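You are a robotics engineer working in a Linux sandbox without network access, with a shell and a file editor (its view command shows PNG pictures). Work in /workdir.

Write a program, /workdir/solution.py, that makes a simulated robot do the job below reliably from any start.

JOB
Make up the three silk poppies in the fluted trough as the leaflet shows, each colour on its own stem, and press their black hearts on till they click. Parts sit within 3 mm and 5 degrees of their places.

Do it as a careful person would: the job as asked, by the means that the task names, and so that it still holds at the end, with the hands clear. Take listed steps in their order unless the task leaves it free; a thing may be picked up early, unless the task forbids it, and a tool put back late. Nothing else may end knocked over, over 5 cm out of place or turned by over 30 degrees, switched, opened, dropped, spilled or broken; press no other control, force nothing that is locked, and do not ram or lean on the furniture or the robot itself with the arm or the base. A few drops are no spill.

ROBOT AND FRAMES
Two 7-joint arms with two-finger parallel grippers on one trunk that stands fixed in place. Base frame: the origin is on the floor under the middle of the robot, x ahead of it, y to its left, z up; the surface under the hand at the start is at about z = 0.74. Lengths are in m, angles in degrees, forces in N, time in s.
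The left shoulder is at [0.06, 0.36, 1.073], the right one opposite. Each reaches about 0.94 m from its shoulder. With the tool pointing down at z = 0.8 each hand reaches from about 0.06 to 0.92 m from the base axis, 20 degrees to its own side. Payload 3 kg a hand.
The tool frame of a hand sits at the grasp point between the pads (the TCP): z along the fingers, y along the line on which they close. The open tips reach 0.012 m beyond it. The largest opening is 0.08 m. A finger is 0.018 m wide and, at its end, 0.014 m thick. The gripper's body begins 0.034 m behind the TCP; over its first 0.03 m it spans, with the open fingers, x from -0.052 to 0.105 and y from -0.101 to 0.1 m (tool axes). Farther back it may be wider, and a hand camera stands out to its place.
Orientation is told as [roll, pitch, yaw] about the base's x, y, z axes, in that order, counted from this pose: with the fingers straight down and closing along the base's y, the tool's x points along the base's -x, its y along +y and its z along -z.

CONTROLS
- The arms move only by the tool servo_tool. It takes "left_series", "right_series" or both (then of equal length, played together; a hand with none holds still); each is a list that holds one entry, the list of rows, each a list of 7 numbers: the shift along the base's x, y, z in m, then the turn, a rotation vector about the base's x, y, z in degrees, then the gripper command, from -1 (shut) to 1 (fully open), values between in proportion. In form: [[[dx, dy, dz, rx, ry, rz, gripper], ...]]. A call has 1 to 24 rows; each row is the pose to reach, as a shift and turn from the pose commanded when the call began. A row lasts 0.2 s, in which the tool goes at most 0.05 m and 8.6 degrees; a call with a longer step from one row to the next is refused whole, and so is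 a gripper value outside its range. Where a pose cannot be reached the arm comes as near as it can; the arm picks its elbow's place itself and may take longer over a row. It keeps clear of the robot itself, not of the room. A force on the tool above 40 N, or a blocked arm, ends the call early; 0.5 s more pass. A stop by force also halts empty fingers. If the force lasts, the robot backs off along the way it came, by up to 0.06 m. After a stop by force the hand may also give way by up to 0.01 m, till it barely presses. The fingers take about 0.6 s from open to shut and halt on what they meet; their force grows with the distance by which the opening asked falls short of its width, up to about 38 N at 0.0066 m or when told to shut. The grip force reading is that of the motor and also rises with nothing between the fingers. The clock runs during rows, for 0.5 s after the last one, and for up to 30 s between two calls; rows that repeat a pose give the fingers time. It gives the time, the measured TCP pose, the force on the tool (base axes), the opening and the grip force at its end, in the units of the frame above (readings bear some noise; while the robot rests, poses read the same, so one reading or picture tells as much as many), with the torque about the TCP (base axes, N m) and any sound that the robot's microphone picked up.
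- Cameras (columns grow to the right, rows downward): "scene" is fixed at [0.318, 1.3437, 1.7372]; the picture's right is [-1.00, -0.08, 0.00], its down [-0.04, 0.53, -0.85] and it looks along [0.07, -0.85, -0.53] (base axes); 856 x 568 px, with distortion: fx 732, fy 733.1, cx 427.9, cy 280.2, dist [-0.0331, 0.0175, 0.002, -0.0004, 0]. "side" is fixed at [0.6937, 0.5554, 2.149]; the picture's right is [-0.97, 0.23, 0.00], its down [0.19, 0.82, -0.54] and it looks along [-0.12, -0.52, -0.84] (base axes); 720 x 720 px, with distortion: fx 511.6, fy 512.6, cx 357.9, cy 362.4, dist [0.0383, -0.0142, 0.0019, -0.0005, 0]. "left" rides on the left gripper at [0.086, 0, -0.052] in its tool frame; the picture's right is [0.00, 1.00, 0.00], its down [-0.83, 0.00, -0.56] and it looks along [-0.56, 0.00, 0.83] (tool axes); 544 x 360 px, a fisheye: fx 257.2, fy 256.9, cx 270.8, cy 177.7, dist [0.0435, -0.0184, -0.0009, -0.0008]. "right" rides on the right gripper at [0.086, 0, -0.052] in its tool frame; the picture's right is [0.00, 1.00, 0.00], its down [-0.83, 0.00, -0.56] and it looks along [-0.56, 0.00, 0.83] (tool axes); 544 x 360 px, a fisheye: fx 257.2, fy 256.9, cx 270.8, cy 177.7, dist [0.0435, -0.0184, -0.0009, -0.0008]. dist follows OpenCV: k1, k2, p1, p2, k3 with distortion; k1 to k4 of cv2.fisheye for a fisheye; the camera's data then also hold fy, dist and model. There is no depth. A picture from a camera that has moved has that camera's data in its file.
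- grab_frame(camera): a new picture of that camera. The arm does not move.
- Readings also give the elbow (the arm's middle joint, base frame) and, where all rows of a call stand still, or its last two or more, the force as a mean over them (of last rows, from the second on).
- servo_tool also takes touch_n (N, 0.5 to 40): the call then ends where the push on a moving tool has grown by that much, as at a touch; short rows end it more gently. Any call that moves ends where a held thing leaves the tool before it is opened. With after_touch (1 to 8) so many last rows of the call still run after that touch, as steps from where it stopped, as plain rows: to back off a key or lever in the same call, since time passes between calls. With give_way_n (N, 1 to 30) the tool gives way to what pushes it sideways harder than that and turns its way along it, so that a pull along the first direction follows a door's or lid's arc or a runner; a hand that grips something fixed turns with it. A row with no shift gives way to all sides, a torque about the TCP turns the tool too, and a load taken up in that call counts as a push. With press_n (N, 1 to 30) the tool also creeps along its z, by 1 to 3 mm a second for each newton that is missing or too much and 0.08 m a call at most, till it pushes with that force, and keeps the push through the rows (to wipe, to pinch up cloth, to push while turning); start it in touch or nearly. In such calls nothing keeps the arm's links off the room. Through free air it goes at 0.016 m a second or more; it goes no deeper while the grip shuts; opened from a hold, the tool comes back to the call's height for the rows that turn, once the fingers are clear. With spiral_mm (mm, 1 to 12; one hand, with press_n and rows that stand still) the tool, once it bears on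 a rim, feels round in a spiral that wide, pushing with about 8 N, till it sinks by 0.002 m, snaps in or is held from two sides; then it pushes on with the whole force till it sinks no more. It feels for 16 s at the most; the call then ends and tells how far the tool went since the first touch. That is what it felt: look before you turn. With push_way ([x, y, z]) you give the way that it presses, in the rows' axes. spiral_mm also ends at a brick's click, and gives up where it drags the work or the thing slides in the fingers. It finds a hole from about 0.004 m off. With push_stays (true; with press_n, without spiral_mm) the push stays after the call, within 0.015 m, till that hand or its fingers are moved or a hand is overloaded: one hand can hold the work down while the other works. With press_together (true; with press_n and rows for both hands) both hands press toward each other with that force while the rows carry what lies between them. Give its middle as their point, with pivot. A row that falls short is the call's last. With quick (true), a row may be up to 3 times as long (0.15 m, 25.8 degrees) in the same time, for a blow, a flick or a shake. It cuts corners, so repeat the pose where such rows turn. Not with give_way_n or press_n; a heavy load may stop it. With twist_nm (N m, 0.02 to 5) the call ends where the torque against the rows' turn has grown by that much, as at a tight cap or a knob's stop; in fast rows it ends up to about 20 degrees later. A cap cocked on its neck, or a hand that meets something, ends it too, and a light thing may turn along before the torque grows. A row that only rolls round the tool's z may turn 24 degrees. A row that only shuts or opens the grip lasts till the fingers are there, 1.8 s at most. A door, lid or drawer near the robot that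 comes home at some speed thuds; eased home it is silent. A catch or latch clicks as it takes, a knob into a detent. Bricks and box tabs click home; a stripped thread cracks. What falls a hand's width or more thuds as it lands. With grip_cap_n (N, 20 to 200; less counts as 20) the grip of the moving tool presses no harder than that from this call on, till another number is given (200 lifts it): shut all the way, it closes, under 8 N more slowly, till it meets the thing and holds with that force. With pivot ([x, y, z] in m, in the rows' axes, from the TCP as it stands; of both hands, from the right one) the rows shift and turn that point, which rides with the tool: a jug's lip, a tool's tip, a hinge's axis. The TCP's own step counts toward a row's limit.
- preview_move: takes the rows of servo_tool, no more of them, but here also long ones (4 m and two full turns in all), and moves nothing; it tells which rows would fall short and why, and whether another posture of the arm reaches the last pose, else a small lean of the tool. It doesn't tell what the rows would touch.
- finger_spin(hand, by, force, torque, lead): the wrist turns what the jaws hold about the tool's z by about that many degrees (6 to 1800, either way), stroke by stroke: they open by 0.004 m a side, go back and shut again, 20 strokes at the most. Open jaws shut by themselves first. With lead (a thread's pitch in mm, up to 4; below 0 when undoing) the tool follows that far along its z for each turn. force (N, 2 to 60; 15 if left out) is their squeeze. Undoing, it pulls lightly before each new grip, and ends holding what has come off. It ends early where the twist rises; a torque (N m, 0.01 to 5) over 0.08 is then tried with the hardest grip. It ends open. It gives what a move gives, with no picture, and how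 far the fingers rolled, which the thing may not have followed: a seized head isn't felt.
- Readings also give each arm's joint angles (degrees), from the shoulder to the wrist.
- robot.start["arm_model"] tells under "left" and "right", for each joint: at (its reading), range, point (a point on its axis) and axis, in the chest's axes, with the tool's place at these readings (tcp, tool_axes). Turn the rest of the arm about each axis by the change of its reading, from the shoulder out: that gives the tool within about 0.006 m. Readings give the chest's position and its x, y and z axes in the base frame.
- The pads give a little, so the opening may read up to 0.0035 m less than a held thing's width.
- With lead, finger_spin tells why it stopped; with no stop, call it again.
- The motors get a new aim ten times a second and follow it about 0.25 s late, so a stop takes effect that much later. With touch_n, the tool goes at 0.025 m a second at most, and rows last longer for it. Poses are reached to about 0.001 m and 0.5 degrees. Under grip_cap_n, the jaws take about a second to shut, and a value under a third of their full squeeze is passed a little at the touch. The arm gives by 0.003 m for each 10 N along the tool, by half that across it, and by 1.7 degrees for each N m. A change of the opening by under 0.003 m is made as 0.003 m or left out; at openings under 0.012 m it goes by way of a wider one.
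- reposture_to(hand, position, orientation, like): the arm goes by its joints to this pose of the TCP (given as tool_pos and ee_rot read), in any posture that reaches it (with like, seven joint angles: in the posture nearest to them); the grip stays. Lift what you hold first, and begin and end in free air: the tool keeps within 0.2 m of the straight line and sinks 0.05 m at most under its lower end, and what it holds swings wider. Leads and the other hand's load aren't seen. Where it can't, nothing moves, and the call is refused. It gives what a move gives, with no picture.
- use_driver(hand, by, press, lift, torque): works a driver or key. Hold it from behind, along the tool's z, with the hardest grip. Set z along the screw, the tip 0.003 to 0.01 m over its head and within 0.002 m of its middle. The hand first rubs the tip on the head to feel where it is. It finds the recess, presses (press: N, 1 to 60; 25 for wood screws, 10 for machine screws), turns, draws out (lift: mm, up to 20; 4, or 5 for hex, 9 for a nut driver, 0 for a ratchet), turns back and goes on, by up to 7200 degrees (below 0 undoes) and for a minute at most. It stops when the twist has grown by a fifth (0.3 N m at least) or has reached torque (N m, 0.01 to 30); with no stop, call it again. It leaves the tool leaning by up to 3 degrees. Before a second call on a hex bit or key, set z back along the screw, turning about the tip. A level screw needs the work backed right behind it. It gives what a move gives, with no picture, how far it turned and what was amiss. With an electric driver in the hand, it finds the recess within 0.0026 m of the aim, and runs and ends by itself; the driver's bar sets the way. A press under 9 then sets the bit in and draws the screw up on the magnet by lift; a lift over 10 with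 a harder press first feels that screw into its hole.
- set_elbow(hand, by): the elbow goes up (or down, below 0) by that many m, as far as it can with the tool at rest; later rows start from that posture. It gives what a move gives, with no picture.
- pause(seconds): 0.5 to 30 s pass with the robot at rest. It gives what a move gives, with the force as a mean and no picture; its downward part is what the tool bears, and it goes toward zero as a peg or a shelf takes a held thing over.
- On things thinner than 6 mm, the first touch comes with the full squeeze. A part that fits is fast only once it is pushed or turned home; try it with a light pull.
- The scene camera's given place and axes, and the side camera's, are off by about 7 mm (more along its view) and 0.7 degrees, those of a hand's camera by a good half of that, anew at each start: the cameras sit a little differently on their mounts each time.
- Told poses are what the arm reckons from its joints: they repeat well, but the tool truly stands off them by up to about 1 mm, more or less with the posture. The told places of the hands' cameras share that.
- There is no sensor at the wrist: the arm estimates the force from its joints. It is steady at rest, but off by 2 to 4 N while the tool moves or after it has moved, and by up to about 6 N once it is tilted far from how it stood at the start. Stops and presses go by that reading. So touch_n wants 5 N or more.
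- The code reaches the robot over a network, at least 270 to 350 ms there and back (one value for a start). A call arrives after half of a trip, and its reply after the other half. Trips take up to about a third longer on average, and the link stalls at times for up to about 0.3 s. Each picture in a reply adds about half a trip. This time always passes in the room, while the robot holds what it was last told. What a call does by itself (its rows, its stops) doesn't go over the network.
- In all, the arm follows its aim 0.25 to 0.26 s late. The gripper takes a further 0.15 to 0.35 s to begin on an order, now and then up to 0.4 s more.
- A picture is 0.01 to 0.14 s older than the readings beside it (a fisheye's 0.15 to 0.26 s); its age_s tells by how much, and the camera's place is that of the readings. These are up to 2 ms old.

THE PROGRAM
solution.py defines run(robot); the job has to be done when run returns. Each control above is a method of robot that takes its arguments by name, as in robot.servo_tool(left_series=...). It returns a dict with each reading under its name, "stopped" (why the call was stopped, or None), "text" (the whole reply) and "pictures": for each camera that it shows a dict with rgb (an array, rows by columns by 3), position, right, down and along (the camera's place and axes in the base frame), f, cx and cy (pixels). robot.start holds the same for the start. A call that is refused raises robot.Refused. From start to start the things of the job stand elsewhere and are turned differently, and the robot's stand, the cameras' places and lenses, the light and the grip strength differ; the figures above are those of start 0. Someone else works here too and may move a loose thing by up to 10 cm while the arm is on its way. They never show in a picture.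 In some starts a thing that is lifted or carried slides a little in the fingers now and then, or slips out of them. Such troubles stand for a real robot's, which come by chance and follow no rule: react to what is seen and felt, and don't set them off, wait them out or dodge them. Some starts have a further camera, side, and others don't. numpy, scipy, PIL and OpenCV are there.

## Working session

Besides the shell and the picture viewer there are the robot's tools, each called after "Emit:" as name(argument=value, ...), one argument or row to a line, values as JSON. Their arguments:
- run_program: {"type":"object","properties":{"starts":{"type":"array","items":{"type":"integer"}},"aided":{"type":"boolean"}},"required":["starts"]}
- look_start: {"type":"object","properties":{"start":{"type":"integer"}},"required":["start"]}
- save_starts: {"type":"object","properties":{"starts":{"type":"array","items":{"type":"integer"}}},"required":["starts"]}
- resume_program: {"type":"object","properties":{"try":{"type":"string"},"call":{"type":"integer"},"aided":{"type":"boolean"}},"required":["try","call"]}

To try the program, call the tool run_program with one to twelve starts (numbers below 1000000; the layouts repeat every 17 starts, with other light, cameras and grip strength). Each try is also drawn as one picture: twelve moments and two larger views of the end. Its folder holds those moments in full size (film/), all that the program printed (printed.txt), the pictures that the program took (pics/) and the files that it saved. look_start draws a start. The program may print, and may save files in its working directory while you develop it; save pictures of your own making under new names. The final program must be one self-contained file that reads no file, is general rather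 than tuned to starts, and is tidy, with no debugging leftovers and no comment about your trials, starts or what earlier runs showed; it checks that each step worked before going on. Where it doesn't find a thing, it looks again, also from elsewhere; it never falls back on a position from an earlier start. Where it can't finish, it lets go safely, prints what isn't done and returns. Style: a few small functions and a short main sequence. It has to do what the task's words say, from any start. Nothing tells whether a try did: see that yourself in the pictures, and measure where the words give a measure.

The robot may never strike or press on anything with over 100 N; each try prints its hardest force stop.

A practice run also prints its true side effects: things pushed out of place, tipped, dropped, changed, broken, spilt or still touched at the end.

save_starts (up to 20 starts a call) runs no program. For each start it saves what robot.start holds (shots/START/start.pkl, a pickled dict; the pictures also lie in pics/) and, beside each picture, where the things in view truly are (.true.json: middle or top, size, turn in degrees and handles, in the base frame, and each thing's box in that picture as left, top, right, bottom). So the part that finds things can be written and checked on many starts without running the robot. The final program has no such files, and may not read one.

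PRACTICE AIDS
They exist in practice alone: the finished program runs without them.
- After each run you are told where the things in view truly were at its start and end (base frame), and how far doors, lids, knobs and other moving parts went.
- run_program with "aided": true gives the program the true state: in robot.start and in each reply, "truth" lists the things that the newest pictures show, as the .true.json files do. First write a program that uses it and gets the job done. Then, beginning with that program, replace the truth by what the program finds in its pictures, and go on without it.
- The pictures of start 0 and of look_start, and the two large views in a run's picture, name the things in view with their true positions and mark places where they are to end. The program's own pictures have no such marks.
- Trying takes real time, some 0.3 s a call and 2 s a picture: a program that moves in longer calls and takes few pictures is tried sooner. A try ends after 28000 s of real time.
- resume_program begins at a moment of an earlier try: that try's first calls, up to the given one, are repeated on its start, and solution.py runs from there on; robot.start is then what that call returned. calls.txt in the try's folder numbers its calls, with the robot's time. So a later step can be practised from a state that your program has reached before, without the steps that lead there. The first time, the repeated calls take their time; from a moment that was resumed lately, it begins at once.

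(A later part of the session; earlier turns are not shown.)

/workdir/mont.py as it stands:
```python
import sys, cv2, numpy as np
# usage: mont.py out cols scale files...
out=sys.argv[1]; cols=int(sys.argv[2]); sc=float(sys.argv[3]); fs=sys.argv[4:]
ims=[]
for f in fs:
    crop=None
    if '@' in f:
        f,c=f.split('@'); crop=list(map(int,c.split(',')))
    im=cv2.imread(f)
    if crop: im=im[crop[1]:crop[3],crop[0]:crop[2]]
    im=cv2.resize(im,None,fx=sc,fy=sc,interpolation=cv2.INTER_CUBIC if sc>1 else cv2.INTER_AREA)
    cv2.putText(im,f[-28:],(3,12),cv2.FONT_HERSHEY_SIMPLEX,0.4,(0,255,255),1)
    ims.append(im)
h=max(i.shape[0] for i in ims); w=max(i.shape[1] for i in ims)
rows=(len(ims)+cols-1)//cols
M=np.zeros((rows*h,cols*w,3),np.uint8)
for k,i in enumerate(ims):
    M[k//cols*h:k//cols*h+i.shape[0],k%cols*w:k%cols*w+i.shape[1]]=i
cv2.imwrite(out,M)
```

View /workdir/v/a.png

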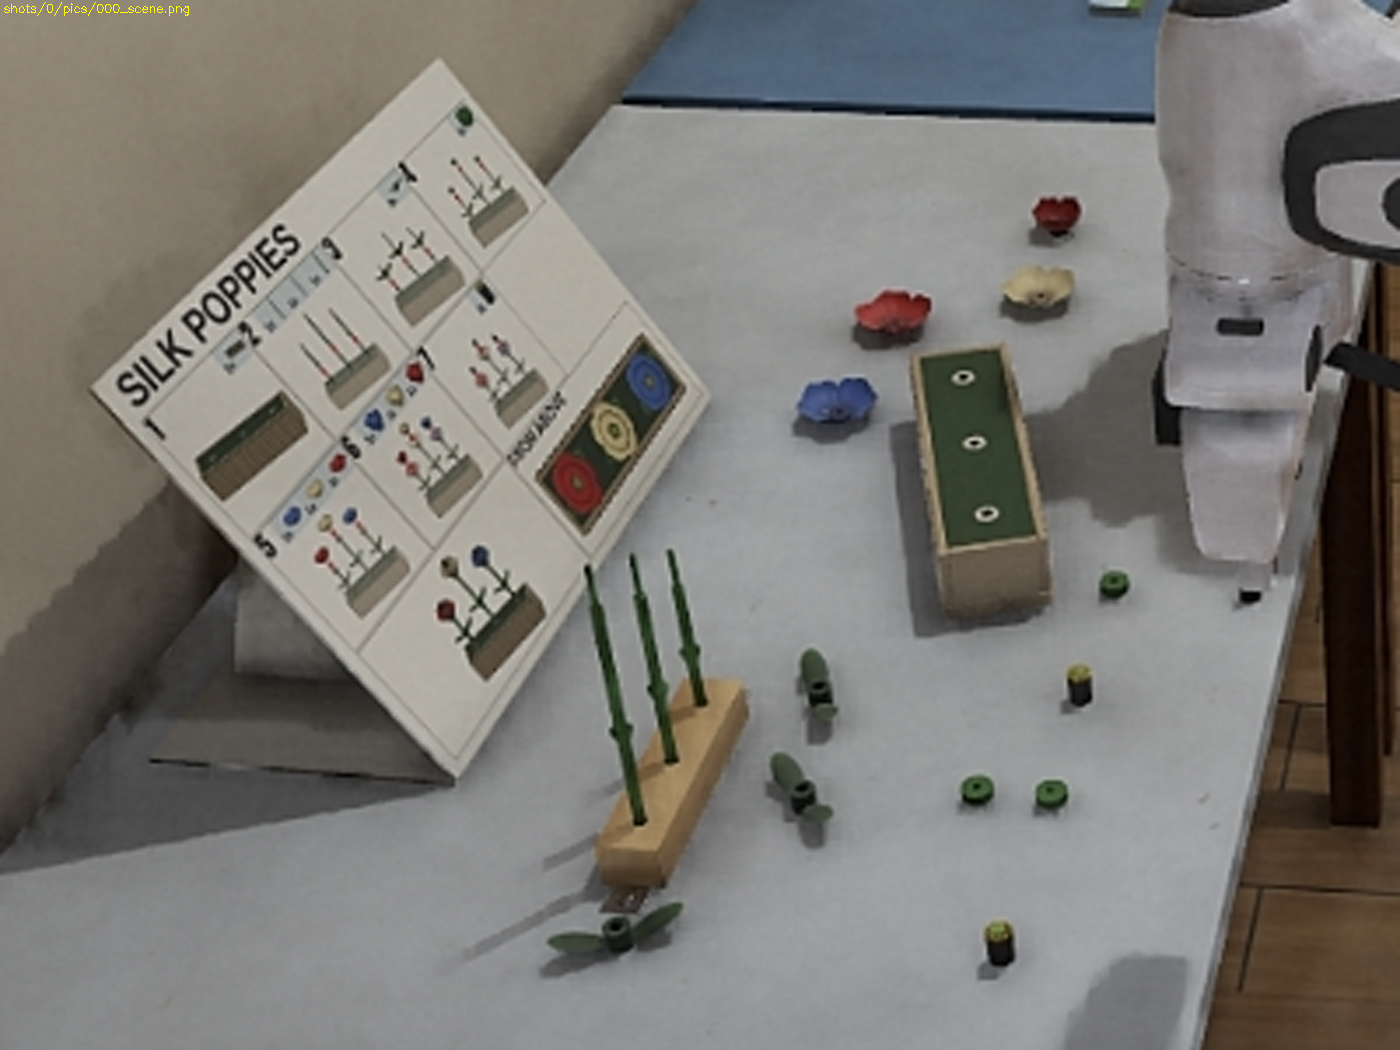

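View /workdir/v/b.png

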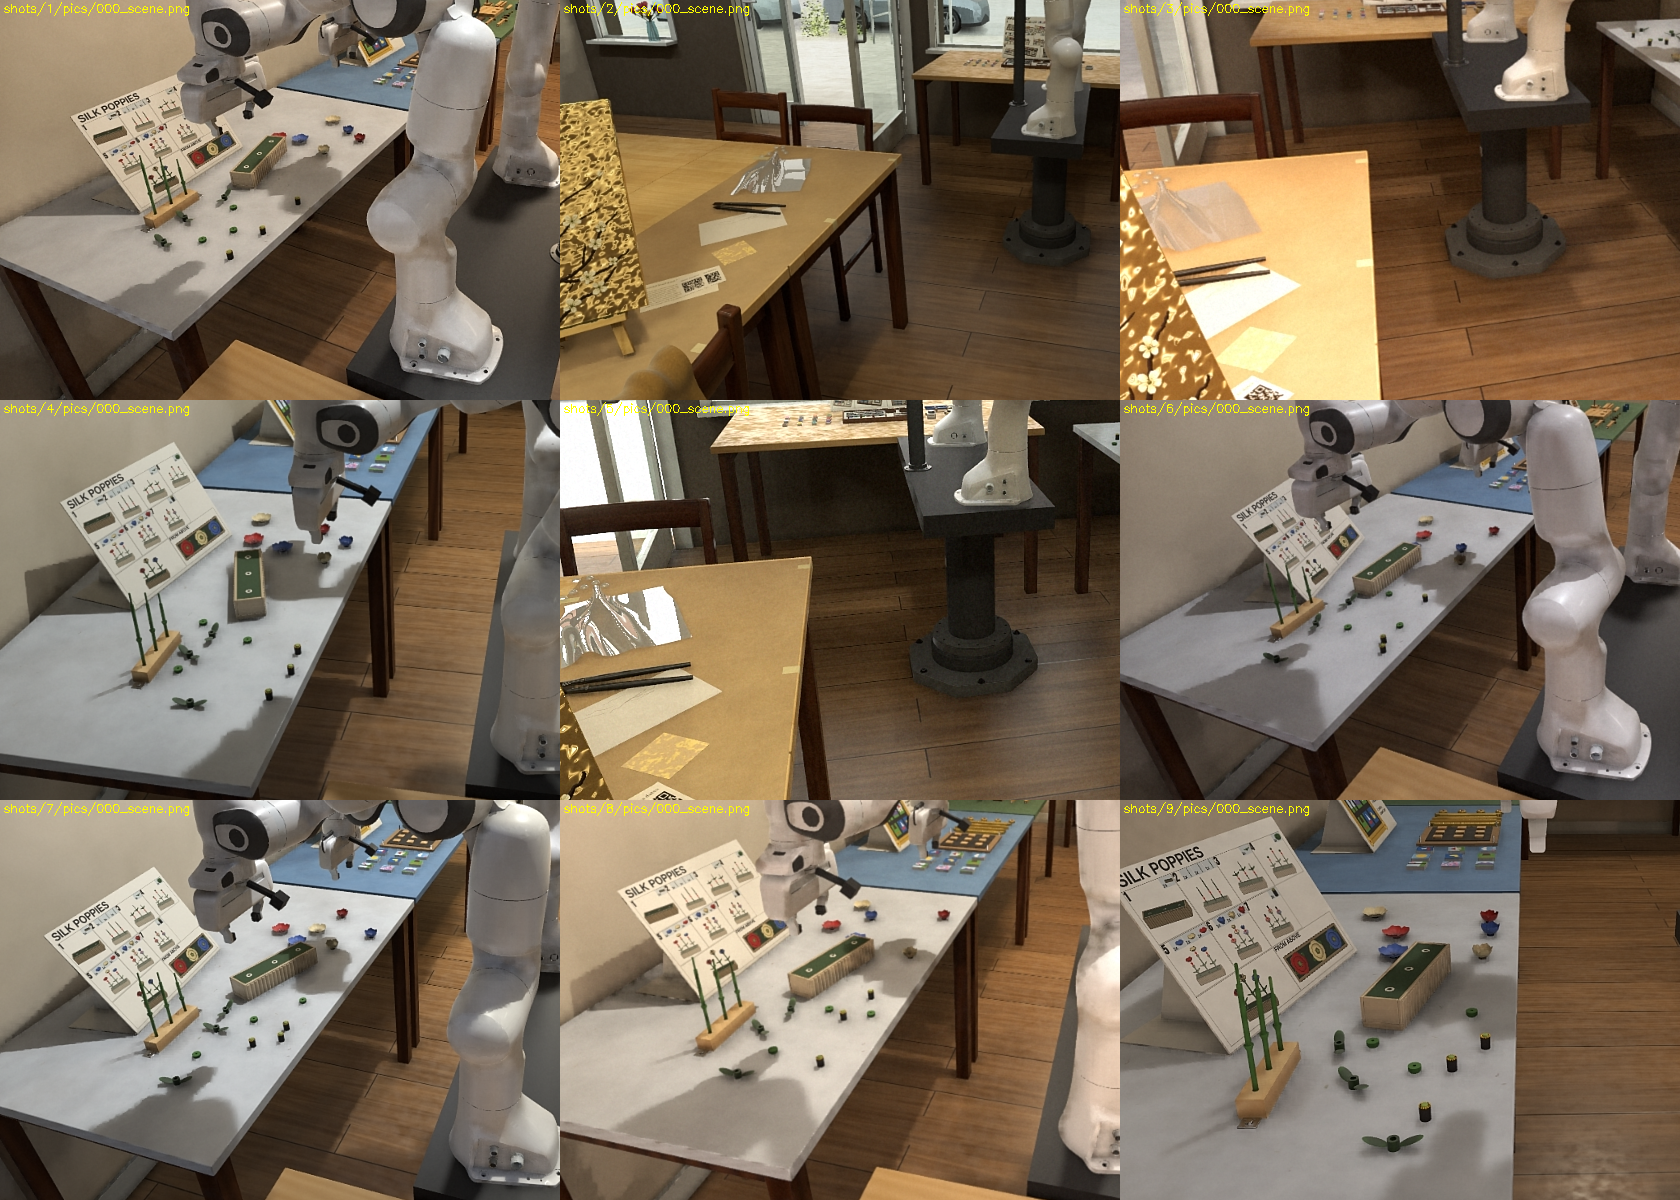

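```bash
cd /workdir; cat > lay.py <<'E'
import json,glob,pickle,sys
import numpy as np
def things(s):
    best={}
    for f in glob.glob(f'shots/{s}/pics/*.true.json'):
        for t in json.load(open(f))['things']:
            best[(t['name'],tuple(t['centre']))]=t
    return sorted(best.values(),key=lambda t:t['name'])
if __name__=='__main__':
  for s in range(17):
    st=pickle.load(open(f'shots/{s}/start.pkl','rb'))
    print('---',s,st['left_tool_pos'],st['right_tool_pos'],st['left_ee_rot'],st['chest position'],list(st['pictures']), np.round(st['pictures']['scene']['position'],2), st['pictures']['left']['rgb'].shape, st['pictures']['left']['f'])
    d={}
    for t in things(s):
        d.setdefault(t['name'],[]).append('(%.3f %.3f y%d%s)'%(t['centre'][0],t['centre'][1],t['yaw'],' t%d'%t['tilt'] if t['tilt'] else ''))
    print('; '.join(k+': '+''.join(v) for k,v in d.items()), set(t['foot_top_z'][0] for t in things(s)))
E
python3 lay.py
```

```text
--- 0 [0.4936, 0.3059, 1.0054] [0.5513, -0.2557, 1.0463] [0.0, 0.0, 0.0] [0.0001, -0.0, 1.0728] ['scene', 'right', 'left', 'side'] [0.32 1.34 1.74] (360, 544, 3) 257.2
flower calyx: (0.645 0.033 y-36)(0.642 0.237 y-45)(0.686 0.237 y-30); fluted trough: (0.754 -0.054 y-71); leaf pair: (0.802 0.160 y-65)(0.784 0.252 y-49)(0.851 0.370 y28); long stem: (0.860 0.299 y-90 t2); medium stem: (0.860 0.247 y-90 t2); short stem: (0.860 0.198 y-90); small petal cup: (0.784 -0.439 y-49)(0.626 -0.242 y-56)(0.582 -0.315 y-9); wide petal ring: (0.875 -0.280 y-72)(0.774 -0.328 y-58)(0.882 -0.156 y-39) {0.74, 0.744}
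--- 1 [0.5386, 0.2846, 1.0866] [0.5473, -0.1784, 1.0904] [0.0, 0.0, 0.0] [-0.0, 0.0, 1.0731] ['scene', 'right', 'left', 'side'] [-0.21  1.    1.53] (360, 544, 3) 257.2
flower calyx: (0.719 0.172 y-102)(0.647 0.251 y-2)(0.689 0.315 y4); fluted trough: (0.799 -0.043 y-76); leaf pair: (0.776 0.145 y-75)(0.800 0.265 y-13)(0.768 0.363 y-12); long stem: (0.860 0.299 y-90 t2); medium stem: (0.860 0.247 y-90 t2); short stem: (0.860 0.198 y-90); small petal cup: (0.607 -0.330 y-54)(0.673 -0.206 y-12)(0.678 -0.371 y-5); wide petal ring: (0.874 -0.225 y-92)(0.781 -0.430 y-58)(0.797 -0.245 y6) {0.74, 0.744}
--- 2 [0.6498, 0.2387, 1.0311] [0.5152, -0.1335, 1.096] [0.0, 0.0, -0.1] [0.0001, -0.0, 1.0732] ['scene', 'right', 'left', 'side'] [ 0.2  -2.38  1.44] (360, 544, 3) 257.2
flower calyx: (0.709 0.180 y-92)(0.589 0.167 y-13)(0.811 0.260 y-11); fluted trough: (0.777 -0.034 y-91); leaf pair: (0.800 0.159 y-62)(0.745 0.275 y-5)(0.873 0.380 y-3); long stem: (0.860 0.299 y-90 t2); medium stem: (0.860 0.247 y-90 t2); short stem: (0.860 0.198 y-90); small petal cup: (0.672 -0.437 y-42)(0.622 -0.138 y-49)(0.666 -0.284 y6); wide petal ring: (0.840 -0.313 y-72)(0.785 -0.446 y-54)(0.770 -0.206 y-11) {0.74, 0.744}
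--- 3 [0.5351, 0.2929, 1.0279] [0.5624, -0.1643, 1.0528] [0.0, 0.0, 0.0] [0.0001, 0.0, 1.0729] ['scene', 'right', 'left', 'side'] [-0.45 -2.3   1.38] (360, 544, 3) 257.2
flower calyx: (0.673 0.182 y-81)(0.628 0.179 y0)(0.773 0.302 y-15); fluted trough: (0.731 -0.046 y-102); leaf pair: (0.760 0.159 y-63)(0.754 0.245 y-14)(0.657 0.348 y5); long stem: (0.860 0.299 y-90 t2); medium stem: (0.860 0.247 y-90 t2); short stem: (0.860 0.198 y-90); small petal cup: (0.611 -0.379 y-54)(0.608 -0.112 y-4)(0.659 -0.304 y34); wide petal ring: (0.822 -0.330 y-73)(0.840 -0.448 y-62)(0.780 -0.239 y-34) {0.74, 0.744}
--- 4 [0.4672, 0.2356, 1.0923] [0.6408, -0.2784, 0.9988] [0.0, 0.0, 0.0] [-0.0002, 0.0001, 1.0731] ['scene', 'right', 'left', 'side'] [0.08 1.4  1.69] (360, 544, 3) 257.2
flower calyx: (0.694 0.153 y-97)(0.822 0.103 y-9)(0.800 0.278 y-5); fluted trough: (0.767 -0.054 y-68); leaf pair: (0.781 0.148 y-86)(0.798 0.226 y-30)(0.726 0.377 y4); long stem: (0.860 0.299 y-90 t2); medium stem: (0.860 0.247 y-90 t2); short stem: (0.860 0.198 y-90); small petal cup: (0.676 -0.389 y-99)(0.626 -0.226 y-38)(0.592 -0.326 y14); wide petal ring: (0.854 -0.303 y-90)(0.879 -0.433 y-61)(0.759 -0.270 y-10) {0.74, 0.744}
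--- 5 [0.4667, 0.2419, 1.0118] [0.542, -0.2347, 1.0948] [0.0, 0.0, 0.0] [-0.0001, 0.0, 1.0729] ['scene', 'right', 'left', 'side'] [-0.35 -2.34  1.36] (360, 544, 3) 257.2
flower calyx: (0.655 0.184 y-92)(0.569 0.168 y-19)(0.648 0.274 y-30); fluted trough: (0.721 -0.039 y-87); leaf pair: (0.808 0.081 y-69)(0.785 0.220 y-17)(0.785 0.352 y25); long stem: (0.860 0.299 y-90 t2); medium stem: (0.860 0.247 y-90 t2); short stem: (0.860 0.198 y-90); small petal cup: (0.692 -0.405 y-89)(0.584 -0.208 y-48)(0.699 -0.346 y-15); wide petal ring: (0.815 -0.313 y-75)(0.853 -0.422 y-19)(0.874 -0.193 y27) {0.74, 0.744}
--- 6 [0.649, 0.2453, 1.0742] [0.5275, -0.2293, 1.056] [0.0, 0.0, 0.0] [0.0, 0.0001, 1.0731] ['scene', 'right', 'left', 'side'] [-0.14  1.06  1.52] (360, 544, 3) 257.2
flower calyx: (0.714 0.056 y-87)(0.715 0.231 y-60)(0.594 0.176 y-10); fluted trough: (0.782 -0.044 y-91); leaf pair: (0.794 0.134 y-91)(0.804 0.249 y-64)(0.787 0.397 y4); long stem: (0.860 0.299 y-90 t2); medium stem: (0.860 0.247 y-90 t2); short stem: (0.860 0.198 y-90); small petal cup: (0.609 -0.425 y-86)(0.615 -0.184 y-51)(0.653 -0.262 y-13); wide petal ring: (0.829 -0.309 y-79)(0.897 -0.430 y-33)(0.811 -0.212 y-3) {0.74, 0.744}
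--- 7 [0.5885, 0.2553, 1.0741] [0.6089, -0.2445, 1.0006] [0.0, 0.0, 0.2] [0.0001, -0.0001, 1.0728] ['scene', 'right', 'left', 'side'] [-0.04  1.05  1.57] (360, 544, 3) 257.2
flower calyx: (0.613 0.050 y-59)(0.693 0.157 y-48)(0.747 0.310 y21); fluted trough: (0.742 -0.038 y-111); leaf pair: (0.783 0.144 y-83)(0.761 0.216 y0)(0.734 0.396 y18); long stem: (0.860 0.299 y-90 t2); medium stem: (0.860 0.247 y-90 t2); short stem: (0.860 0.198 y-90); small petal cup: (0.722 -0.438 y-86)(0.662 -0.232 y-29)(0.574 -0.331 y6); wide petal ring: (0.872 -0.288 y-55)(0.756 -0.318 y-48)(0.779 -0.227 y-3) {0.74, 0.744}
--- 8 [0.6279, 0.2423, 1.0248] [0.5505, -0.2301, 1.0267] [0.0, 0.0, 0.0] [-0.0001, -0.0001, 1.0731] ['scene', 'right', 'left', 'side'] [0.09 1.09 1.44] (360, 544, 3) 257.2
flower calyx: (0.582 0.125 y-60)(0.682 0.129 y-10)(0.721 0.298 y8); fluted trough: (0.750 -0.033 y-103); leaf pair: (0.765 0.154 y-70)(0.786 0.241 y-33)(0.744 0.382 y7); long stem: (0.860 0.299 y-90 t2); medium stem: (0.860 0.247 y-90 t2); short stem: (0.860 0.198 y-90); small petal cup: (0.584 -0.434 y-87)(0.596 -0.165 y-7)(0.800 -0.375 y37); wide petal ring: (0.887 -0.284 y-107)(0.867 -0.455 y-25)(0.778 -0.217 y11) {0.74, 0.744}
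--- 9 [0.4994, 0.2369, 1.0838] [0.5453, -0.1623, 1.054] [0.0, 0.0, 0.0] [0.0001, 0.0, 1.073] ['scene', 'right', 'left', 'side'] [0.52 1.1  1.27] (360, 544, 3) 257.2
flower calyx: (0.603 0.040 y-98)(0.744 0.139 y-63)(0.671 0.213 y-27); fluted trough: (0.713 -0.034 y-102); leaf pair: (0.791 0.153 y-77)(0.748 0.253 y-49)(0.671 0.389 y2); long stem: (0.860 0.299 y-90 t2); medium stem: (0.860 0.247 y-90 t2); short stem: (0.860 0.198 y-90); small petal cup: (0.595 -0.417 y-95)(0.599 -0.208 y-39)(0.589 -0.337 y-32); wide petal ring: (0.785 -0.326 y-73)(0.855 -0.457 y-43)(0.773 -0.217 y-15) {0.74, 0.744}
--- 10 [0.4546, 0.2536, 1.0305] [0.6415, -0.2223, 1.0431] [0.0, 0.0, -0.1] [0.0002, 0.0001, 1.0731] ['scene', 'right', 'left', 'side'] [ 0.12 -2.77  1.32] (360, 544, 3) 257.2
flower calyx: (0.692 0.120 y-93)(0.607 0.203 y-22)(0.747 0.264 y14); fluted trough: (0.751 -0.034 y-101); leaf pair: (0.877 0.026 y-68)(0.768 0.218 y-19)(0.829 0.378 y-2); long stem: (0.860 0.299 y-90 t2); medium stem: (0.860 0.247 y-90 t2); short stem: (0.860 0.198 y-90); small petal cup: (0.720 -0.436 y-38)(0.713 -0.262 y-54)(0.594 -0.286 y15); wide petal ring: (0.797 -0.326 y-92)(0.823 -0.430 y-7)(0.855 -0.224 y7) {0.74, 0.744}
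--- 11 [0.5521, 0.2702, 1.1055] [0.6319, -0.2384, 1.0369] [0.0, 0.0, 0.0] [0.0002, -0.0002, 1.073] ['scene', 'right', 'left', 'side'] [ 0.01 -3.04  1.81] (360, 544, 3) 257.2
flower calyx: (0.611 0.113 y-100)(0.658 0.138 y-55)(0.639 0.316 y3); fluted trough: (0.725 -0.049 y-79); leaf pair: (0.757 0.166 y-80)(0.772 0.251 y-27)(0.682 0.392 y34); long stem: (0.860 0.299 y-90 t2); medium stem: (0.860 0.247 y-90 t2); short stem: (0.860 0.198 y-90); small petal cup: (0.584 -0.414 y-53)(0.596 -0.160 y-67)(0.712 -0.245 y15); wide petal ring: (0.754 -0.317 y-89)(0.812 -0.432 y-48)(0.801 -0.235 y-21) {0.74, 0.744}
--- 12 [0.5844, 0.3015, 1.0176] [0.5265, -0.2179, 1.061] [0.0, 0.0, 0.0] [0.0001, 0.0, 1.073] ['scene', 'right', 'left', 'side'] [0.62 1.03 1.28] (360, 544, 3) 257.2
flower calyx: (0.626 0.092 y-37)(0.676 0.233 y-50)(0.619 0.320 y7); fluted trough: (0.759 -0.050 y-114); leaf pair: (0.815 0.145 y-63)(0.747 0.178 y-54)(0.662 0.385 y33); long stem: (0.860 0.299 y-90 t2); medium stem: (0.860 0.247 y-90 t2); short stem: (0.860 0.198 y-90); small petal cup: (0.606 -0.428 y-41)(0.610 -0.242 y-12)(0.696 -0.317 y-22); wide petal ring: (0.785 -0.328 y-75)(0.780 -0.430 y-12)(0.760 -0.232 y-6) {0.74, 0.744}
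--- 13 [0.5313, 0.3398, 1.0153] [0.6556, -0.2215, 1.0757] [0.0, 0.0, 0.0] [-0.0002, -0.0, 1.0729] ['scene', 'right', 'left', 'side'] [-0.32  1.06  1.25] (360, 544, 3) 257.2
flower calyx: (0.648 0.153 y-62)(0.614 0.223 y-43)(0.678 0.258 y-31); fluted trough: (0.757 -0.040 y-94); leaf pair: (0.843 0.087 y-93)(0.796 0.186 y-34)(0.838 0.369 y4); long stem: (0.860 0.299 y-90 t2); medium stem: (0.860 0.247 y-90 t2); short stem: (0.860 0.198 y-90); small petal cup: (0.714 -0.462 y-108)(0.652 -0.214 y-21)(0.761 -0.377 y18); wide petal ring: (0.798 -0.306 y-85)(0.897 -0.447 y-58)(0.802 -0.227 y-7) {0.74, 0.744}
--- 14 [0.4898, 0.2695, 1.0778] [0.5685, -0.1796, 1.0394] [0.0, 0.1, 0.0] [-0.0, 0.0, 1.0731] ['scene', 'right', 'left', 'side'] [0.03 1.06 1.21] (360, 544, 3) 257.2
flower calyx: (0.604 0.075 y-36)(0.787 0.108 y-30)(0.682 0.304 y-5); fluted trough: (0.727 -0.051 y-102); leaf pair: (0.862 0.083 y-40)(0.744 0.205 y-48)(0.779 0.283 y3); long stem: (0.860 0.299 y-90 t2); medium stem: (0.860 0.247 y-90 t2); short stem: (0.860 0.198 y-90); small petal cup: (0.572 -0.418 y-70)(0.604 -0.194 y-16)(0.780 -0.218 y-2); wide petal ring: (0.767 -0.321 y-65)(0.749 -0.447 y0)(0.856 -0.151 y-7) {0.74, 0.744}
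--- 15 [0.574, 0.3213, 1.0342] [0.5741, -0.1979, 1.0938] [0.0, 0.0, 0.1] [0.0001, 0.0, 1.0729] ['scene', 'right', 'left', 'side'] [-0.16  1.03  1.36] (360, 544, 3) 257.2
flower calyx: (0.592 0.079 y-50)(0.668 0.141 y-8)(0.635 0.300 y4); fluted trough: (0.736 -0.034 y-77); leaf pair: (0.755 0.148 y-63)(0.771 0.249 y-24)(0.760 0.315 y-26); long stem: (0.860 0.299 y-90 t2); medium stem: (0.860 0.247 y-90 t2); short stem: (0.860 0.198 y-90); small petal cup: (0.782 -0.450 y-76)(0.601 -0.228 y-35)(0.682 -0.326 y1); wide petal ring: (0.810 -0.314 y-86)(0.875 -0.449 y-51)(0.791 -0.234 y14) {0.74, 0.744}
--- 16 [0.533, 0.2233, 1.0477] [0.6258, -0.2192, 1.1] [0.0, -0.1, 0.0] [-0.0, 0.0002, 1.073] ['scene', 'right', 'left', 'side'] [0.02 1.09 1.38] (360, 544, 3) 257.2
flower calyx: (0.675 0.190 y-40)(0.795 0.206 y-54)(0.719 0.178 y-27); fluted trough: (0.743 -0.048 y-86); leaf pair: (0.651 0.064 y-74)(0.631 0.253 y-57)(0.776 0.371 y-7); long stem: (0.860 0.299 y-90 t2); medium stem: (0.860 0.247 y-90 t2); short stem: (0.860 0.198 y-90); small petal cup: (0.706 -0.401 y-66)(0.653 -0.210 y-12)(0.750 -0.269 y5); wide petal ring: (0.880 -0.234 y-57)(0.788 -0.349 y-32)(0.846 -0.146 y-12) {0.74, 0.744}
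```

```bash
cd /workdir; cat > geo.py <<'E'
import numpy as np, cv2, json, pickle
def load(path):
    c=json.load(open(path.replace('.png','.json')))
    for k in ('position','right','down','along','dist'): c[k]=np.array(c[k],float)
    c['rgb']=cv2.imread(path)[:,:,::-1].copy()
    return c
def Rm(c): return np.array([c['right'],c['down'],c['along']],float)
def K(c): return np.array([[c['f'],0,c['cx']],[0,c['fy'],c['cy']],[0,0,1.]])
def rays(c,uv):
    uv=np.asarray(uv,float).reshape(-1,1,2)
    if c['model']=='fisheye': n=cv2.fisheye.undistortPoints(uv,K(c),np.array(c['dist'],float))
    else: n=cv2.undistortPoints(uv,K(c),np.array(c['dist'],float))
    d=np.c_[n.reshape(-1,2),np.ones(len(n))]@Rm(c)
    return d/np.linalg.norm(d,axis=1)[:,None]
def onz(c,uv,z):
    d=rays(c,uv); return c['position']+d*((z-c['position'][2])/d[:,2])[:,None]
def proj(c,P):
    P=np.asarray(P,float); q=(P-c['position'])@Rm(c).T
    k=c['dist']
    if c['model']=='fisheye':
        r=np.hypot(q[...,0],q[...,1])+1e-12; t=np.arctan2(r,q[...,2]); t2=t*t
        s=t*(1+t2*(k[0]+t2*(k[1]+t2*(k[2]+t2*k[3]))))/r
        return np.stack([c['cx']+c['f']*s*q[...,0],c['cy']+c['fy']*s*q[...,1]],-1)
    x=q[...,0]/q[...,2]; y=q[...,1]/q[...,2]; r2=x*x+y*y; s=1+r2*(k[0]+r2*(k[1]+r2*k[4]))
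    xd=x*s+2*k[2]*x*y+k[3]*(r2+2*x*x); yd=y*s+k[2]*(r2+2*y*y)+2*k[3]*x*y
    return np.stack([c['cx']+c['f']*xd,c['cy']+c['fy']*yd],-1)
def tri(obs):
    A=np.zeros((3,3)); b=np.zeros(3)
    for c,uv in obs:
        d=rays(c,uv)[0]; M=np.eye(3)-np.outer(d,d); A+=M; b+=M@c['position']
    return np.linalg.solve(A,b)
E
python3 -c "
from geo import *
c=load('shots/0/pics/000_scene.png')
print(onz(c,[[130,393],[203,284]],0.74))
s=load('shots/0/pics/000_side.png')
print(tri([(c,[26,281]),(s,[108,578])]),tri([(c,[126,187]),(s,[118,403])]))
print(onz(c,[[175,203],[325,540],[362,360]],0.74))
"
```

```text
[[ 1.02412715  0.23206038  0.74      ]
 [ 1.01530203 -0.19438083  0.74      ]]
[1.15009113 0.25044494 1.01988741] [ 1.13586126 -0.1555806   1.02624099]
[[ 1.26401779 -0.65201074  0.74      ]
 [ 0.54791232  0.56317965  0.74      ]
 [ 0.55991075  0.08525461  0.74      ]]
```

```bash
cd /workdir; cat > base.py <<'E'
import numpy as np, cv2, pickle
from scipy.spatial.transform import Rotation as Rot
DOWN=np.diag([-1.,1.,-1.])
def ori(roll=0,pitch=0,yaw=0): return Rot.from_euler('xyz',[roll,pitch,yaw],degrees=True).as_matrix()@DOWN
class Arm:
    def __init__(s,robot,side):
        s.r=robot; s.side=side; s.last=robot.start; s.g=np.clip(robot.start[side+'_finger_gap']/0.04-1,-1,1)
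    @property
    def p(s): return np.array(s.last[s.side+'_tool_pos'])
    @property
    def R(s): return ori(*s.last[s.side+'_ee_rot'])
    def show(s,tag=''):
        L=s.last; k=s.side
        print(tag,k,'t',L['time'],L[k+'_tool_pos'],L[k+'_ee_rot'],'F',L[k+'_ft_force'],'gap',L[k+'_finger_gap'],L[k+'_grip_force'],L['stopped'],list(L.get('pictures',{})),'J',L[k+'_joint angles'])
    def go(s,p=None,R=None,gap=None,step=0.04,hold=0,**kw):
        p=s.p if p is None else np.array(p,float); R=s.R if R is None else R
        if gap is not None: s.g=float(np.clip(gap/0.04-1,-1,1))
        while True:
            d=p-s.p; w=Rot.from_matrix(R@s.R.T).as_rotvec(degrees=True)
            n=max(1,int(np.ceil(max(np.linalg.norm(d)/step,np.linalg.norm(w)/8))))
            m=min(n,24-hold)
            rows=[[*(d*k/n),*(w*k/n),s.g] for k in range(1,m+1)]
            rows+= [rows[-1]]*hold
            s.last=s.r.servo_tool(**{s.side+'_series':[[[float(x) for x in r] for r in rows]]},**kw)
            if m==n or s.last['stopped']: break
        s.show('go')
        return s.last
    def pic(s,cam=None):
        cam=cam or s.side
        return s.r.grab_frame(camera=cam)['pictures'][cam]
E
cat base.py > solution.py; cat >> solution.py <<'E'
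def run(robot):
    L=Arm(robot,'left'); R=Arm(robot,'right')
    R.go([0.5,-0.4,1.05])
    r=L.go([0.8,0.03,1.05],ori(0,-32,0))
    print(r['text'])
    print(robot.grab_frame(camera='left')['text'])
    for p in ([0.93,0.12,1.02],[0.93,0.02,1.02],[0.91,-0.06,1.02],[0.92,0.0,0.93],[0.93,0.10,0.93]):
        L.go(p,ori(0,-40,0)); L.pic()
    L.go([0.7,0.1,1.05],ori())
    for p in ([0.66,0.2,0.82],[0.76,0.2,0.85]):
        L.go(p,ori()); L.pic()
    L.go([0.72,0.25,0.87],ori(0,-45,0)); L.pic()
    L.go([0.6,0.25,0.80],ori(0,-35,0)); L.pic()
    L.go([0.6,0.35,1.0],ori())
    for p in ([0.6,-0.28,0.80],[0.76,-0.33,0.80],[0.72,-0.05,0.86]):
        R.go([R.p[0],R.p[1],0.9],ori());R.go([p[0],p[1],0.9],ori()); R.go(p,ori()); R.pic()
    R.go([0.5,-0.3,1.0],ori())
E
```

```text
(no output)
```

Emit:
run_program(
  starts=[0],
  aided=true,
)

```text
start 0: the program ran to its end; ended at 52 s after 36 calls; force stops 0; side effects: none; picture: runs/002_start0/film.png
truly, at the start (base frame, m): fluted trough middle [0.754, -0.054, 0.767], turned -71.0 degrees; short stem middle [0.86, 0.198, 0.812], turned -90.0 degrees; leaf pair middle [0.802, 0.16, 0.748], turned -65.0 degrees; flower calyx middle [0.645, 0.033, 0.744], turned -36.0 degrees; wide petal ring middle [0.875, -0.28, 0.748], turned -72.0 degrees; small petal cup middle [0.784, -0.439, 0.751], turned -49.0 degrees; long stem middle [0.86, 0.299, 0.842], turned -90.0 degrees; leaf pair middle [0.784, 0.252, 0.748], turned -49.0 degrees; flower calyx middle [0.642, 0.237, 0.744], turned -45.0 degrees; wide petal ring middle [0.774, -0.328, 0.748], turned -58.0 degrees; small petal cup middle [0.626, -0.242, 0.751], turned -56.0 degrees; medium stem middle [0.86, 0.247, 0.827], turned -90.0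 degrees; leaf pair middle [0.851, 0.37, 0.748], turned 28.0 degrees; flower calyx middle [0.686, 0.237, 0.744], turned -30.0 degrees; wide petal ring middle [0.882, -0.156, 0.748], turned -39.0 degrees; small petal cup middle [0.582, -0.315, 0.751], turned -9.0 degrees
truly, at the end (base frame, m): fluted trough middle [0.754, -0.054, 0.767], turned -71.0 degrees; short stem middle [0.86, 0.198, 0.812], turned -90.0 degrees; leaf pair middle [0.802, 0.16, 0.748], turned -65.0 degrees; flower calyx middle [0.645, 0.033, 0.744], turned -36.0 degrees; wide petal ring middle [0.875, -0.28, 0.748], turned -72.0 degrees; small petal cup middle [0.784, -0.439, 0.751], turned -49.0 degrees; long stem middle [0.86, 0.299, 0.842], turned -90.0 degrees; leaf pair middle [0.784, 0.252, 0.748], turned -49.0 degrees; flower calyx middle [0.642, 0.237, 0.744], turned -45.0 degrees; wide petal ring middle [0.774, -0.328, 0.748], turned -58.0 degrees; small petal cup middle [0.626, -0.242, 0.751], turned -56.0 degrees; medium stem middle [0.86, 0.247, 0.827], turned -90.0 degrees; leaf pair middle [0.851, 0.37, 0.748], turned 28.0 degrees; flower calyx middle [0.686, 0.237, 0.744], turned -30.0 degrees; wide petal ring middle [0.882, -0.156, 0.748], turned -39.0 degrees; small petal cup middle [0.581, -0.41, 0.751], turned -14.0 degrees
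4, 3.1] gap 0.08 0.0 None [] J [19.7, 73.0, 4.5, 25.3, -23.6, 45.2, 30.8]
go left t 17.5 [0.9299, 0.0996, 0.9298] [0.2, -40.0, -0.2] F [0.6, -1.3, 1.7] gap 0.08 0.0 None [] J [16.6, 69.9, 1.9, 41.6, -24.1, 31.9, 32.9]
go left t 20.4 [0.7, 0.1003, 1.0502] [0.0, -0.3, -0.1] F [-0.2, -0.1, -1.0] gap 0.08 0.0 None [] J [10.5, 27.0, 14.6, 84.9, -7.1, 68.7, 26.0]
go left t 22.6 [0.66, 0.2004, 0.8203] [-0.1, 0.1, -0.1] F [-1.5, 0.1, 0.7] gap 0.08 0.0 None [] J [5.0, 33.9, 10.1, 110.9, -9.2, 36.1, 20.8]
go left t 24.6 [0.7596, 0.199, 0.8497] [0.0, 0.5, 0.3] F [-1.9, 0.3, 0.1] gap 0.08 0.1 None [] J [5.6, 45.7, 9.3, 84.0, -8.3, 51.5, 17.7]
go left t 27.2 [0.7202, 0.2503, 0.87] [0.1, -44.9, 0.0] F [0.1, -0.8, 1.9] gap 0.08 0.1 None [] J [39.6, 40.0, -35.0, 123.3, -19.5, -23.3, 41.2]
go left t 29.3 [0.5993, 0.2504, 0.8001] [-0.2, -35.4, 0.1] F [1.5, 0.2, 2.1] gap 0.08 0.1 None [] J [47.3, 39.4, -37.4, 140.6, -19.2, -29.4, 43.5]
go left t 32.0 [0.6005, 0.3498, 1.0003] [-0.1, 0.1, -0.4] F [-1.0, -1.0, -0.5] gap 0.08 0.0 None [] J [-13.0, 3.6, 14.1, 125.2, -1.0, 51.4, 1.5]
go right t 34.4 [0.4999, -0.3994, 0.9003] [0.0, 0.0, -0.1] F [1.1, -1.0, 2.1] gap 0.08 0.1 None [] J [-0.7, -0.3, -4.5, 148.4, 0.0, 31.9, -5.1]
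go right t 36.0 [0.5999, -0.2805, 0.8997] [-0.1, 0.2, -0.1] F [-2.0, -1.4, 0.9] gap 0.08 0.0 None [] J [7.0, 14.2, 1.4, 127.9, -0.7, 38.2, 9.0]
go right t 37.4 [0.6004, -0.2797, 0.8008] [0.0, 0.1, 0.0] F [-0.5, -0.9, 1.0] gap 0.08 0.0 None [] J [7.2, 27.0, 1.1, 127.2, -1.2, 25.9, 9.3]
go right t 39.3 [0.5997, -0.2802, 0.8991] [0.1, -0.3, 0.0] F [-0.2, -0.2, 0.8] gap 0.08 0.1 None [] J [6.9, 14.0, 1.5, 128.4, -0.6, 37.3, 8.8]
go right t 41.1 [0.7605, -0.3299, 0.9005] [0.1, 0.1, 0.1] F [-1.0, -0.6, 1.6] gap 0.08 0.1 None [] J [2.4, 37.5, 0.0, 89.7, 0.1, 53.0, 2.4]
go right t 42.5 [0.7598, -0.3295, 0.8002] [0.0, -0.1, 0.1] F [0.3, -0.7, 1.5] gap 0.08 0.0 None [] J [2.5, 47.0, 0.0, 89.3, 0.0, 43.5, 2.4]
go right t 44.5 [0.7596, -0.33, 0.8997] [0.0, -0.1, 0.1] F [0.6, -0.7, -0.1] gap 0.08 0.1 None [] J [2.4, 37.2, 0.0, 90.3, 0.0, 52.4, 2.4]
go right t 46.9 [0.7202, -0.0502, 0.9001] [-0.2, 0.0, -0.1] F [-0.4, -1.2, 0.6] gap 0.08 0.0 None [] J [22.7, 42.9, 3.3, 80.4, -3.0, 56.9, 26.9]
go right t 48.1 [0.7202, -0.0499, 0.8605] [-0.1, 0.0, -0.1] F [-0.8, -0.6, 1.8] gap 0.08 0.1 None [] J [22.7, 46.2, 3.3, 80.8, -3.0, 53.1, 26.8]
go right t 51.4 [0.4993, -0.2999, 0.9993] [0.2, 0.0, 0.0] F [0.9, 0.5, 0.3] gap 0.08 0.0 None [] J [9.6, -12.3, -1.9, 143.9, -0.3, 48.4, 8.0]
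```

```bash
cd /workdir; ls runs/002_start0 runs/002_start0/pics | head -70; head -c 3500 runs/002_start0/printed.txt; head -8 runs/002_start0/calls.txt
```

```text
runs/002_start0:
calls.txt
film
film.png
pics
printed.txt
solution.py

runs/002_start0/pics:
000_left.json
000_left.png
000_right.json
000_right.png
000_scene.json
000_scene.png
000_side.json
000_side.png
004_left.json
004_left.png
006_left.json
006_left.png
009_left.json
009_left.png
011_left.json
011_left.png
013_left.json
013_left.png
016_left.json
016_left.png
020_left.json
020_left.png
022_left.json
022_left.png
024_left.json
024_left.png
027_left.json
027_left.png
033_right.json
033_right.png
038_right.json
038_right.png
043_right.json
043_right.png
go right t 2.3 [0.5007, -0.399, 1.0498] [0.0, 0.0, 0.0] F [-0.1, -0.6, 1.4] gap 0.08 0.0 None [] J [-0.8, -16.7, -4.1, 140.0, -1.4, 56.7, -4.0]
go left t 6.1 [0.7998, 0.0315, 1.0504] [0.1, -31.9, 0.0] F [0.5, -0.6, 1.9] gap 0.08 0.1 None [] J [20.5, 36.2, 6.5, 79.0, -27.6, 38.6, 42.6]
time: 6.1
left_tool_pos: [0.7998, 0.0315, 1.0504]
left_ee_rot: [0.1, -31.9, 0.0]
left_ft_force: [0.5, -0.6, 1.9]
left_moment: [0.25, -0.12, -0.03]
left_finger_gap: 0.08
left_grip_force: 0.1
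left_joint angles: [20.5, 36.2, 6.5, 79.0, -27.6, 38.6, 42.6]
left_elbow: [0.2931, 0.263, 1.2801]
right_tool_pos: [0.5007, -0.3991, 1.0499]
right_ee_rot: [0.0, 0.0, 0.0]
right_ft_force: [0.4, -1.0, 0.5]
right_moment: [0.08, 0.07, 0.0]
right_finger_gap: 0.08
right_grip_force: 0.1
right_joint angles: [-0.8, -16.7, -4.1, 140.1, -1.4, 56.7, -4.0]
right_elbow: [0.0481, -0.366, 1.3991]
left joints allow a turn about the tool's z of: [260.0, -110.0]
chest position: [0.0001, -0.0, 1.0728]
chest axes: [[1.0, 0.0, 0.0], [0.0, 1.0, 0.0], [0.0, 0.0, 1.0]]
taken
go left t 9.2 [0.9297, 0.1177, 1.02] [0.3, -40.0, -0.2] F [-0.4, 1.0, 2.0] gap 0.08 0.0 None [] J [14.0, 60.1, 5.5, 46.5, -24.8, 36.7, 30.1]
go left t 11.9 [0.9287, 0.0802, 1.0183] [-0.5, -40.1, 0.2] F [-0.2, 0.1, 2.6] gap 0.08 0.0 None [] J [18.1, 74.0, 6.0, 21.6, -23.1, 47.5, 27.9]
go left t 13.7 [0.9257, 0.0696, 1.0194] [-0.5, -40.2, 0.3] F [0.4, -0.3, 2.2] gap 0.08 0.2 None [] J [18.9, 72.9, 5.5, 23.4, -23.4, 46.9, 29.2]
go left t 15.5 [0.9227, 0.0594, 1.004] [-0.5, -40.2, 0.2] F [0.1, -0.4, 3.1] gap 0.08 0.0 None [] J [19.7, 73.0, 4.5, 25.3, -23.6, 45.2, 30.8]
go left t 17.5 [0.9299, 0.0996, 0.9298] [0.2, -40.0, -0.2] F [0.6, -1.3, 1.7] gap 0.08 0.0 None [] J [16.6, 69.9, 1.9, 41.6, -24.1, 31.9, 32.9]
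go left t 20.4 [0.7, 0.1003, 1.0502] [0.0, -0.3, -0.1] F [-0.2, -0.1, -1.0] gap 0.08 0.0 None [] J [10.5, 27.0, 14.6, 84.9, -7.1, 68.7, 26.0]
go left t 22.6 [0.66, 0.2004, 0.8203] [-0.1, 0.1, -0.1] F [-1.5, 0.1, 0.7] gap 0.08 0.0 None [] J [5.0, 33.9, 10.1, 110.9, -9.2, 36.1, 20.8]
go left t 24.6 [0.7596, 0.199, 0.8497] [0.0, 0.5, 0.3] F [-1.9, 0.3, 0.1] gap 0.08 0.1 None [] J [5.6, 45.7, 9.3, 84.0, -8.3, 51.5, 17.7]
go left t 27.2 [0.7202, 0.2503, 0.87] [0.1, -44.9, 0.0] F [0.1, -0.8, 1.9] gap 0.08 0.1 None [] J [39.6, 40.0, -35.0, 123.3, -19.5, -23.3, 41.2]
go left t 29.3 [0.5993, 0.2504, 0.8001] [-0.2, -35.4, 0.1] F [1.5, 0.2, 2.1] gap 0.08 0.1 None [] J [47.3, 39.4, -37.4, 140.6, -19.2, -29.4, 43.5]
go left t 32.0 [0.6005, 0.3498, 1.0003] [-0.1, 0.1, -0.4] F [-1.0, -1.0, -0.5] gap 0.08 0.0 None [] J [-13.0, 3.6, 14.1, 125.2, -1.0, 51.4, 1.5]
go right t 34.4 [0.4999, -0.3994, 0.9003] [0.0, 0.0, -0.1] F [1.1, -1.0, 2.1] gap 0.08 0.1 None [] J [-0.7, -0.3, -4.5, 148.4, 0.0, 31.9, -5.1]
go right t 36.0 [0.5999, -0.2805, 0.8997] [-0.1, 0.2, -0.1] F [-2.0, -1.4, 0.9] gap 0.08 0.0 None [] J [7.0, 14.2, 1.4, 127.9, -0.7, 38.2, 9.0]
go right t 37.4 [0.6004, -0.2797, 0.8008] [0.0, 0.1, 0.0] F [-0.5, -0.9, 1.0] gap 0.08 0.0 None [] J [7.2, 27.0, 1.1, 127.2, -1.2, 25.9, 9.3]
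go right t 39.3 [0.5997, -0.2802, 0.8991] [0.1, -0.3, 0.0] F [-0.2, -0.2, 0.8] gap 0.08 0.1 None [] J [6.9, 14.0, 1.5, 128.4, -0.6, 37.3, 8.8]
go right t 41.1 [0.7605, -0.3299, 0.9005] [0.1, 0.1, 0.1] F [-1.0, -0.6, 1.6] gap 0.08 0.1 None [] J [2.4, 37.5, 0.0, 89.7, 0.1, 53.0, 2.4]
go right t 42.5 [0.7598, -0.3295, 0.8002] [0.0, -0.1, 0.1] F [0.3, -0.7, 1.5] gap 0.08 0.0 None [] J [2.5, 47.0, 0.0, 89.3, 0.0, 43.5, 2.4]
go right t 44.5 [0.7596, -0.33, 0.8997] [1 2.3 s servo_tool
2 6.1 s servo_tool
3 6.4 s grab_frame
4 9.2 s servo_tool
5 9.6 s grab_frame
6 11.9 s servo_tool
7 12.2 s grab_frame
8 13.7 s servo_tool
```

```bash
cd /workdir; P=runs/002_start0/pics; python3 - <<'E'
from geo import *
P='runs/002_start0/pics/'
# rectify leaflet
ims=[]
for n in ('006','011','016'):
    c=load(P+n+'_left.png')
    u,v=np.meshgrid(np.arange(1400),np.arange(1000))
    o=np.array([1.15,0.26,1.03]); ex=np.array([-0.02,-1,0])*0.00034; ey=np.array([-0.408,0,-0.913])*0.00034
    m=proj(c,o+u[...,None]*ex+v[...,None]*ey).astype(np.float32)
    im=cv2.remap(c['rgb'],m[...,0],m[...,1],cv2.INTER_CUBIC)
    cv2.imwrite(f'v/leaf{n}.png',im[:,:,::-1])
E
python3 mont.py v/a.png 2 1.5 $P/{020,022,024,027}_left.png $P/{033,038}_right.png
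```

```text
(no output)
```

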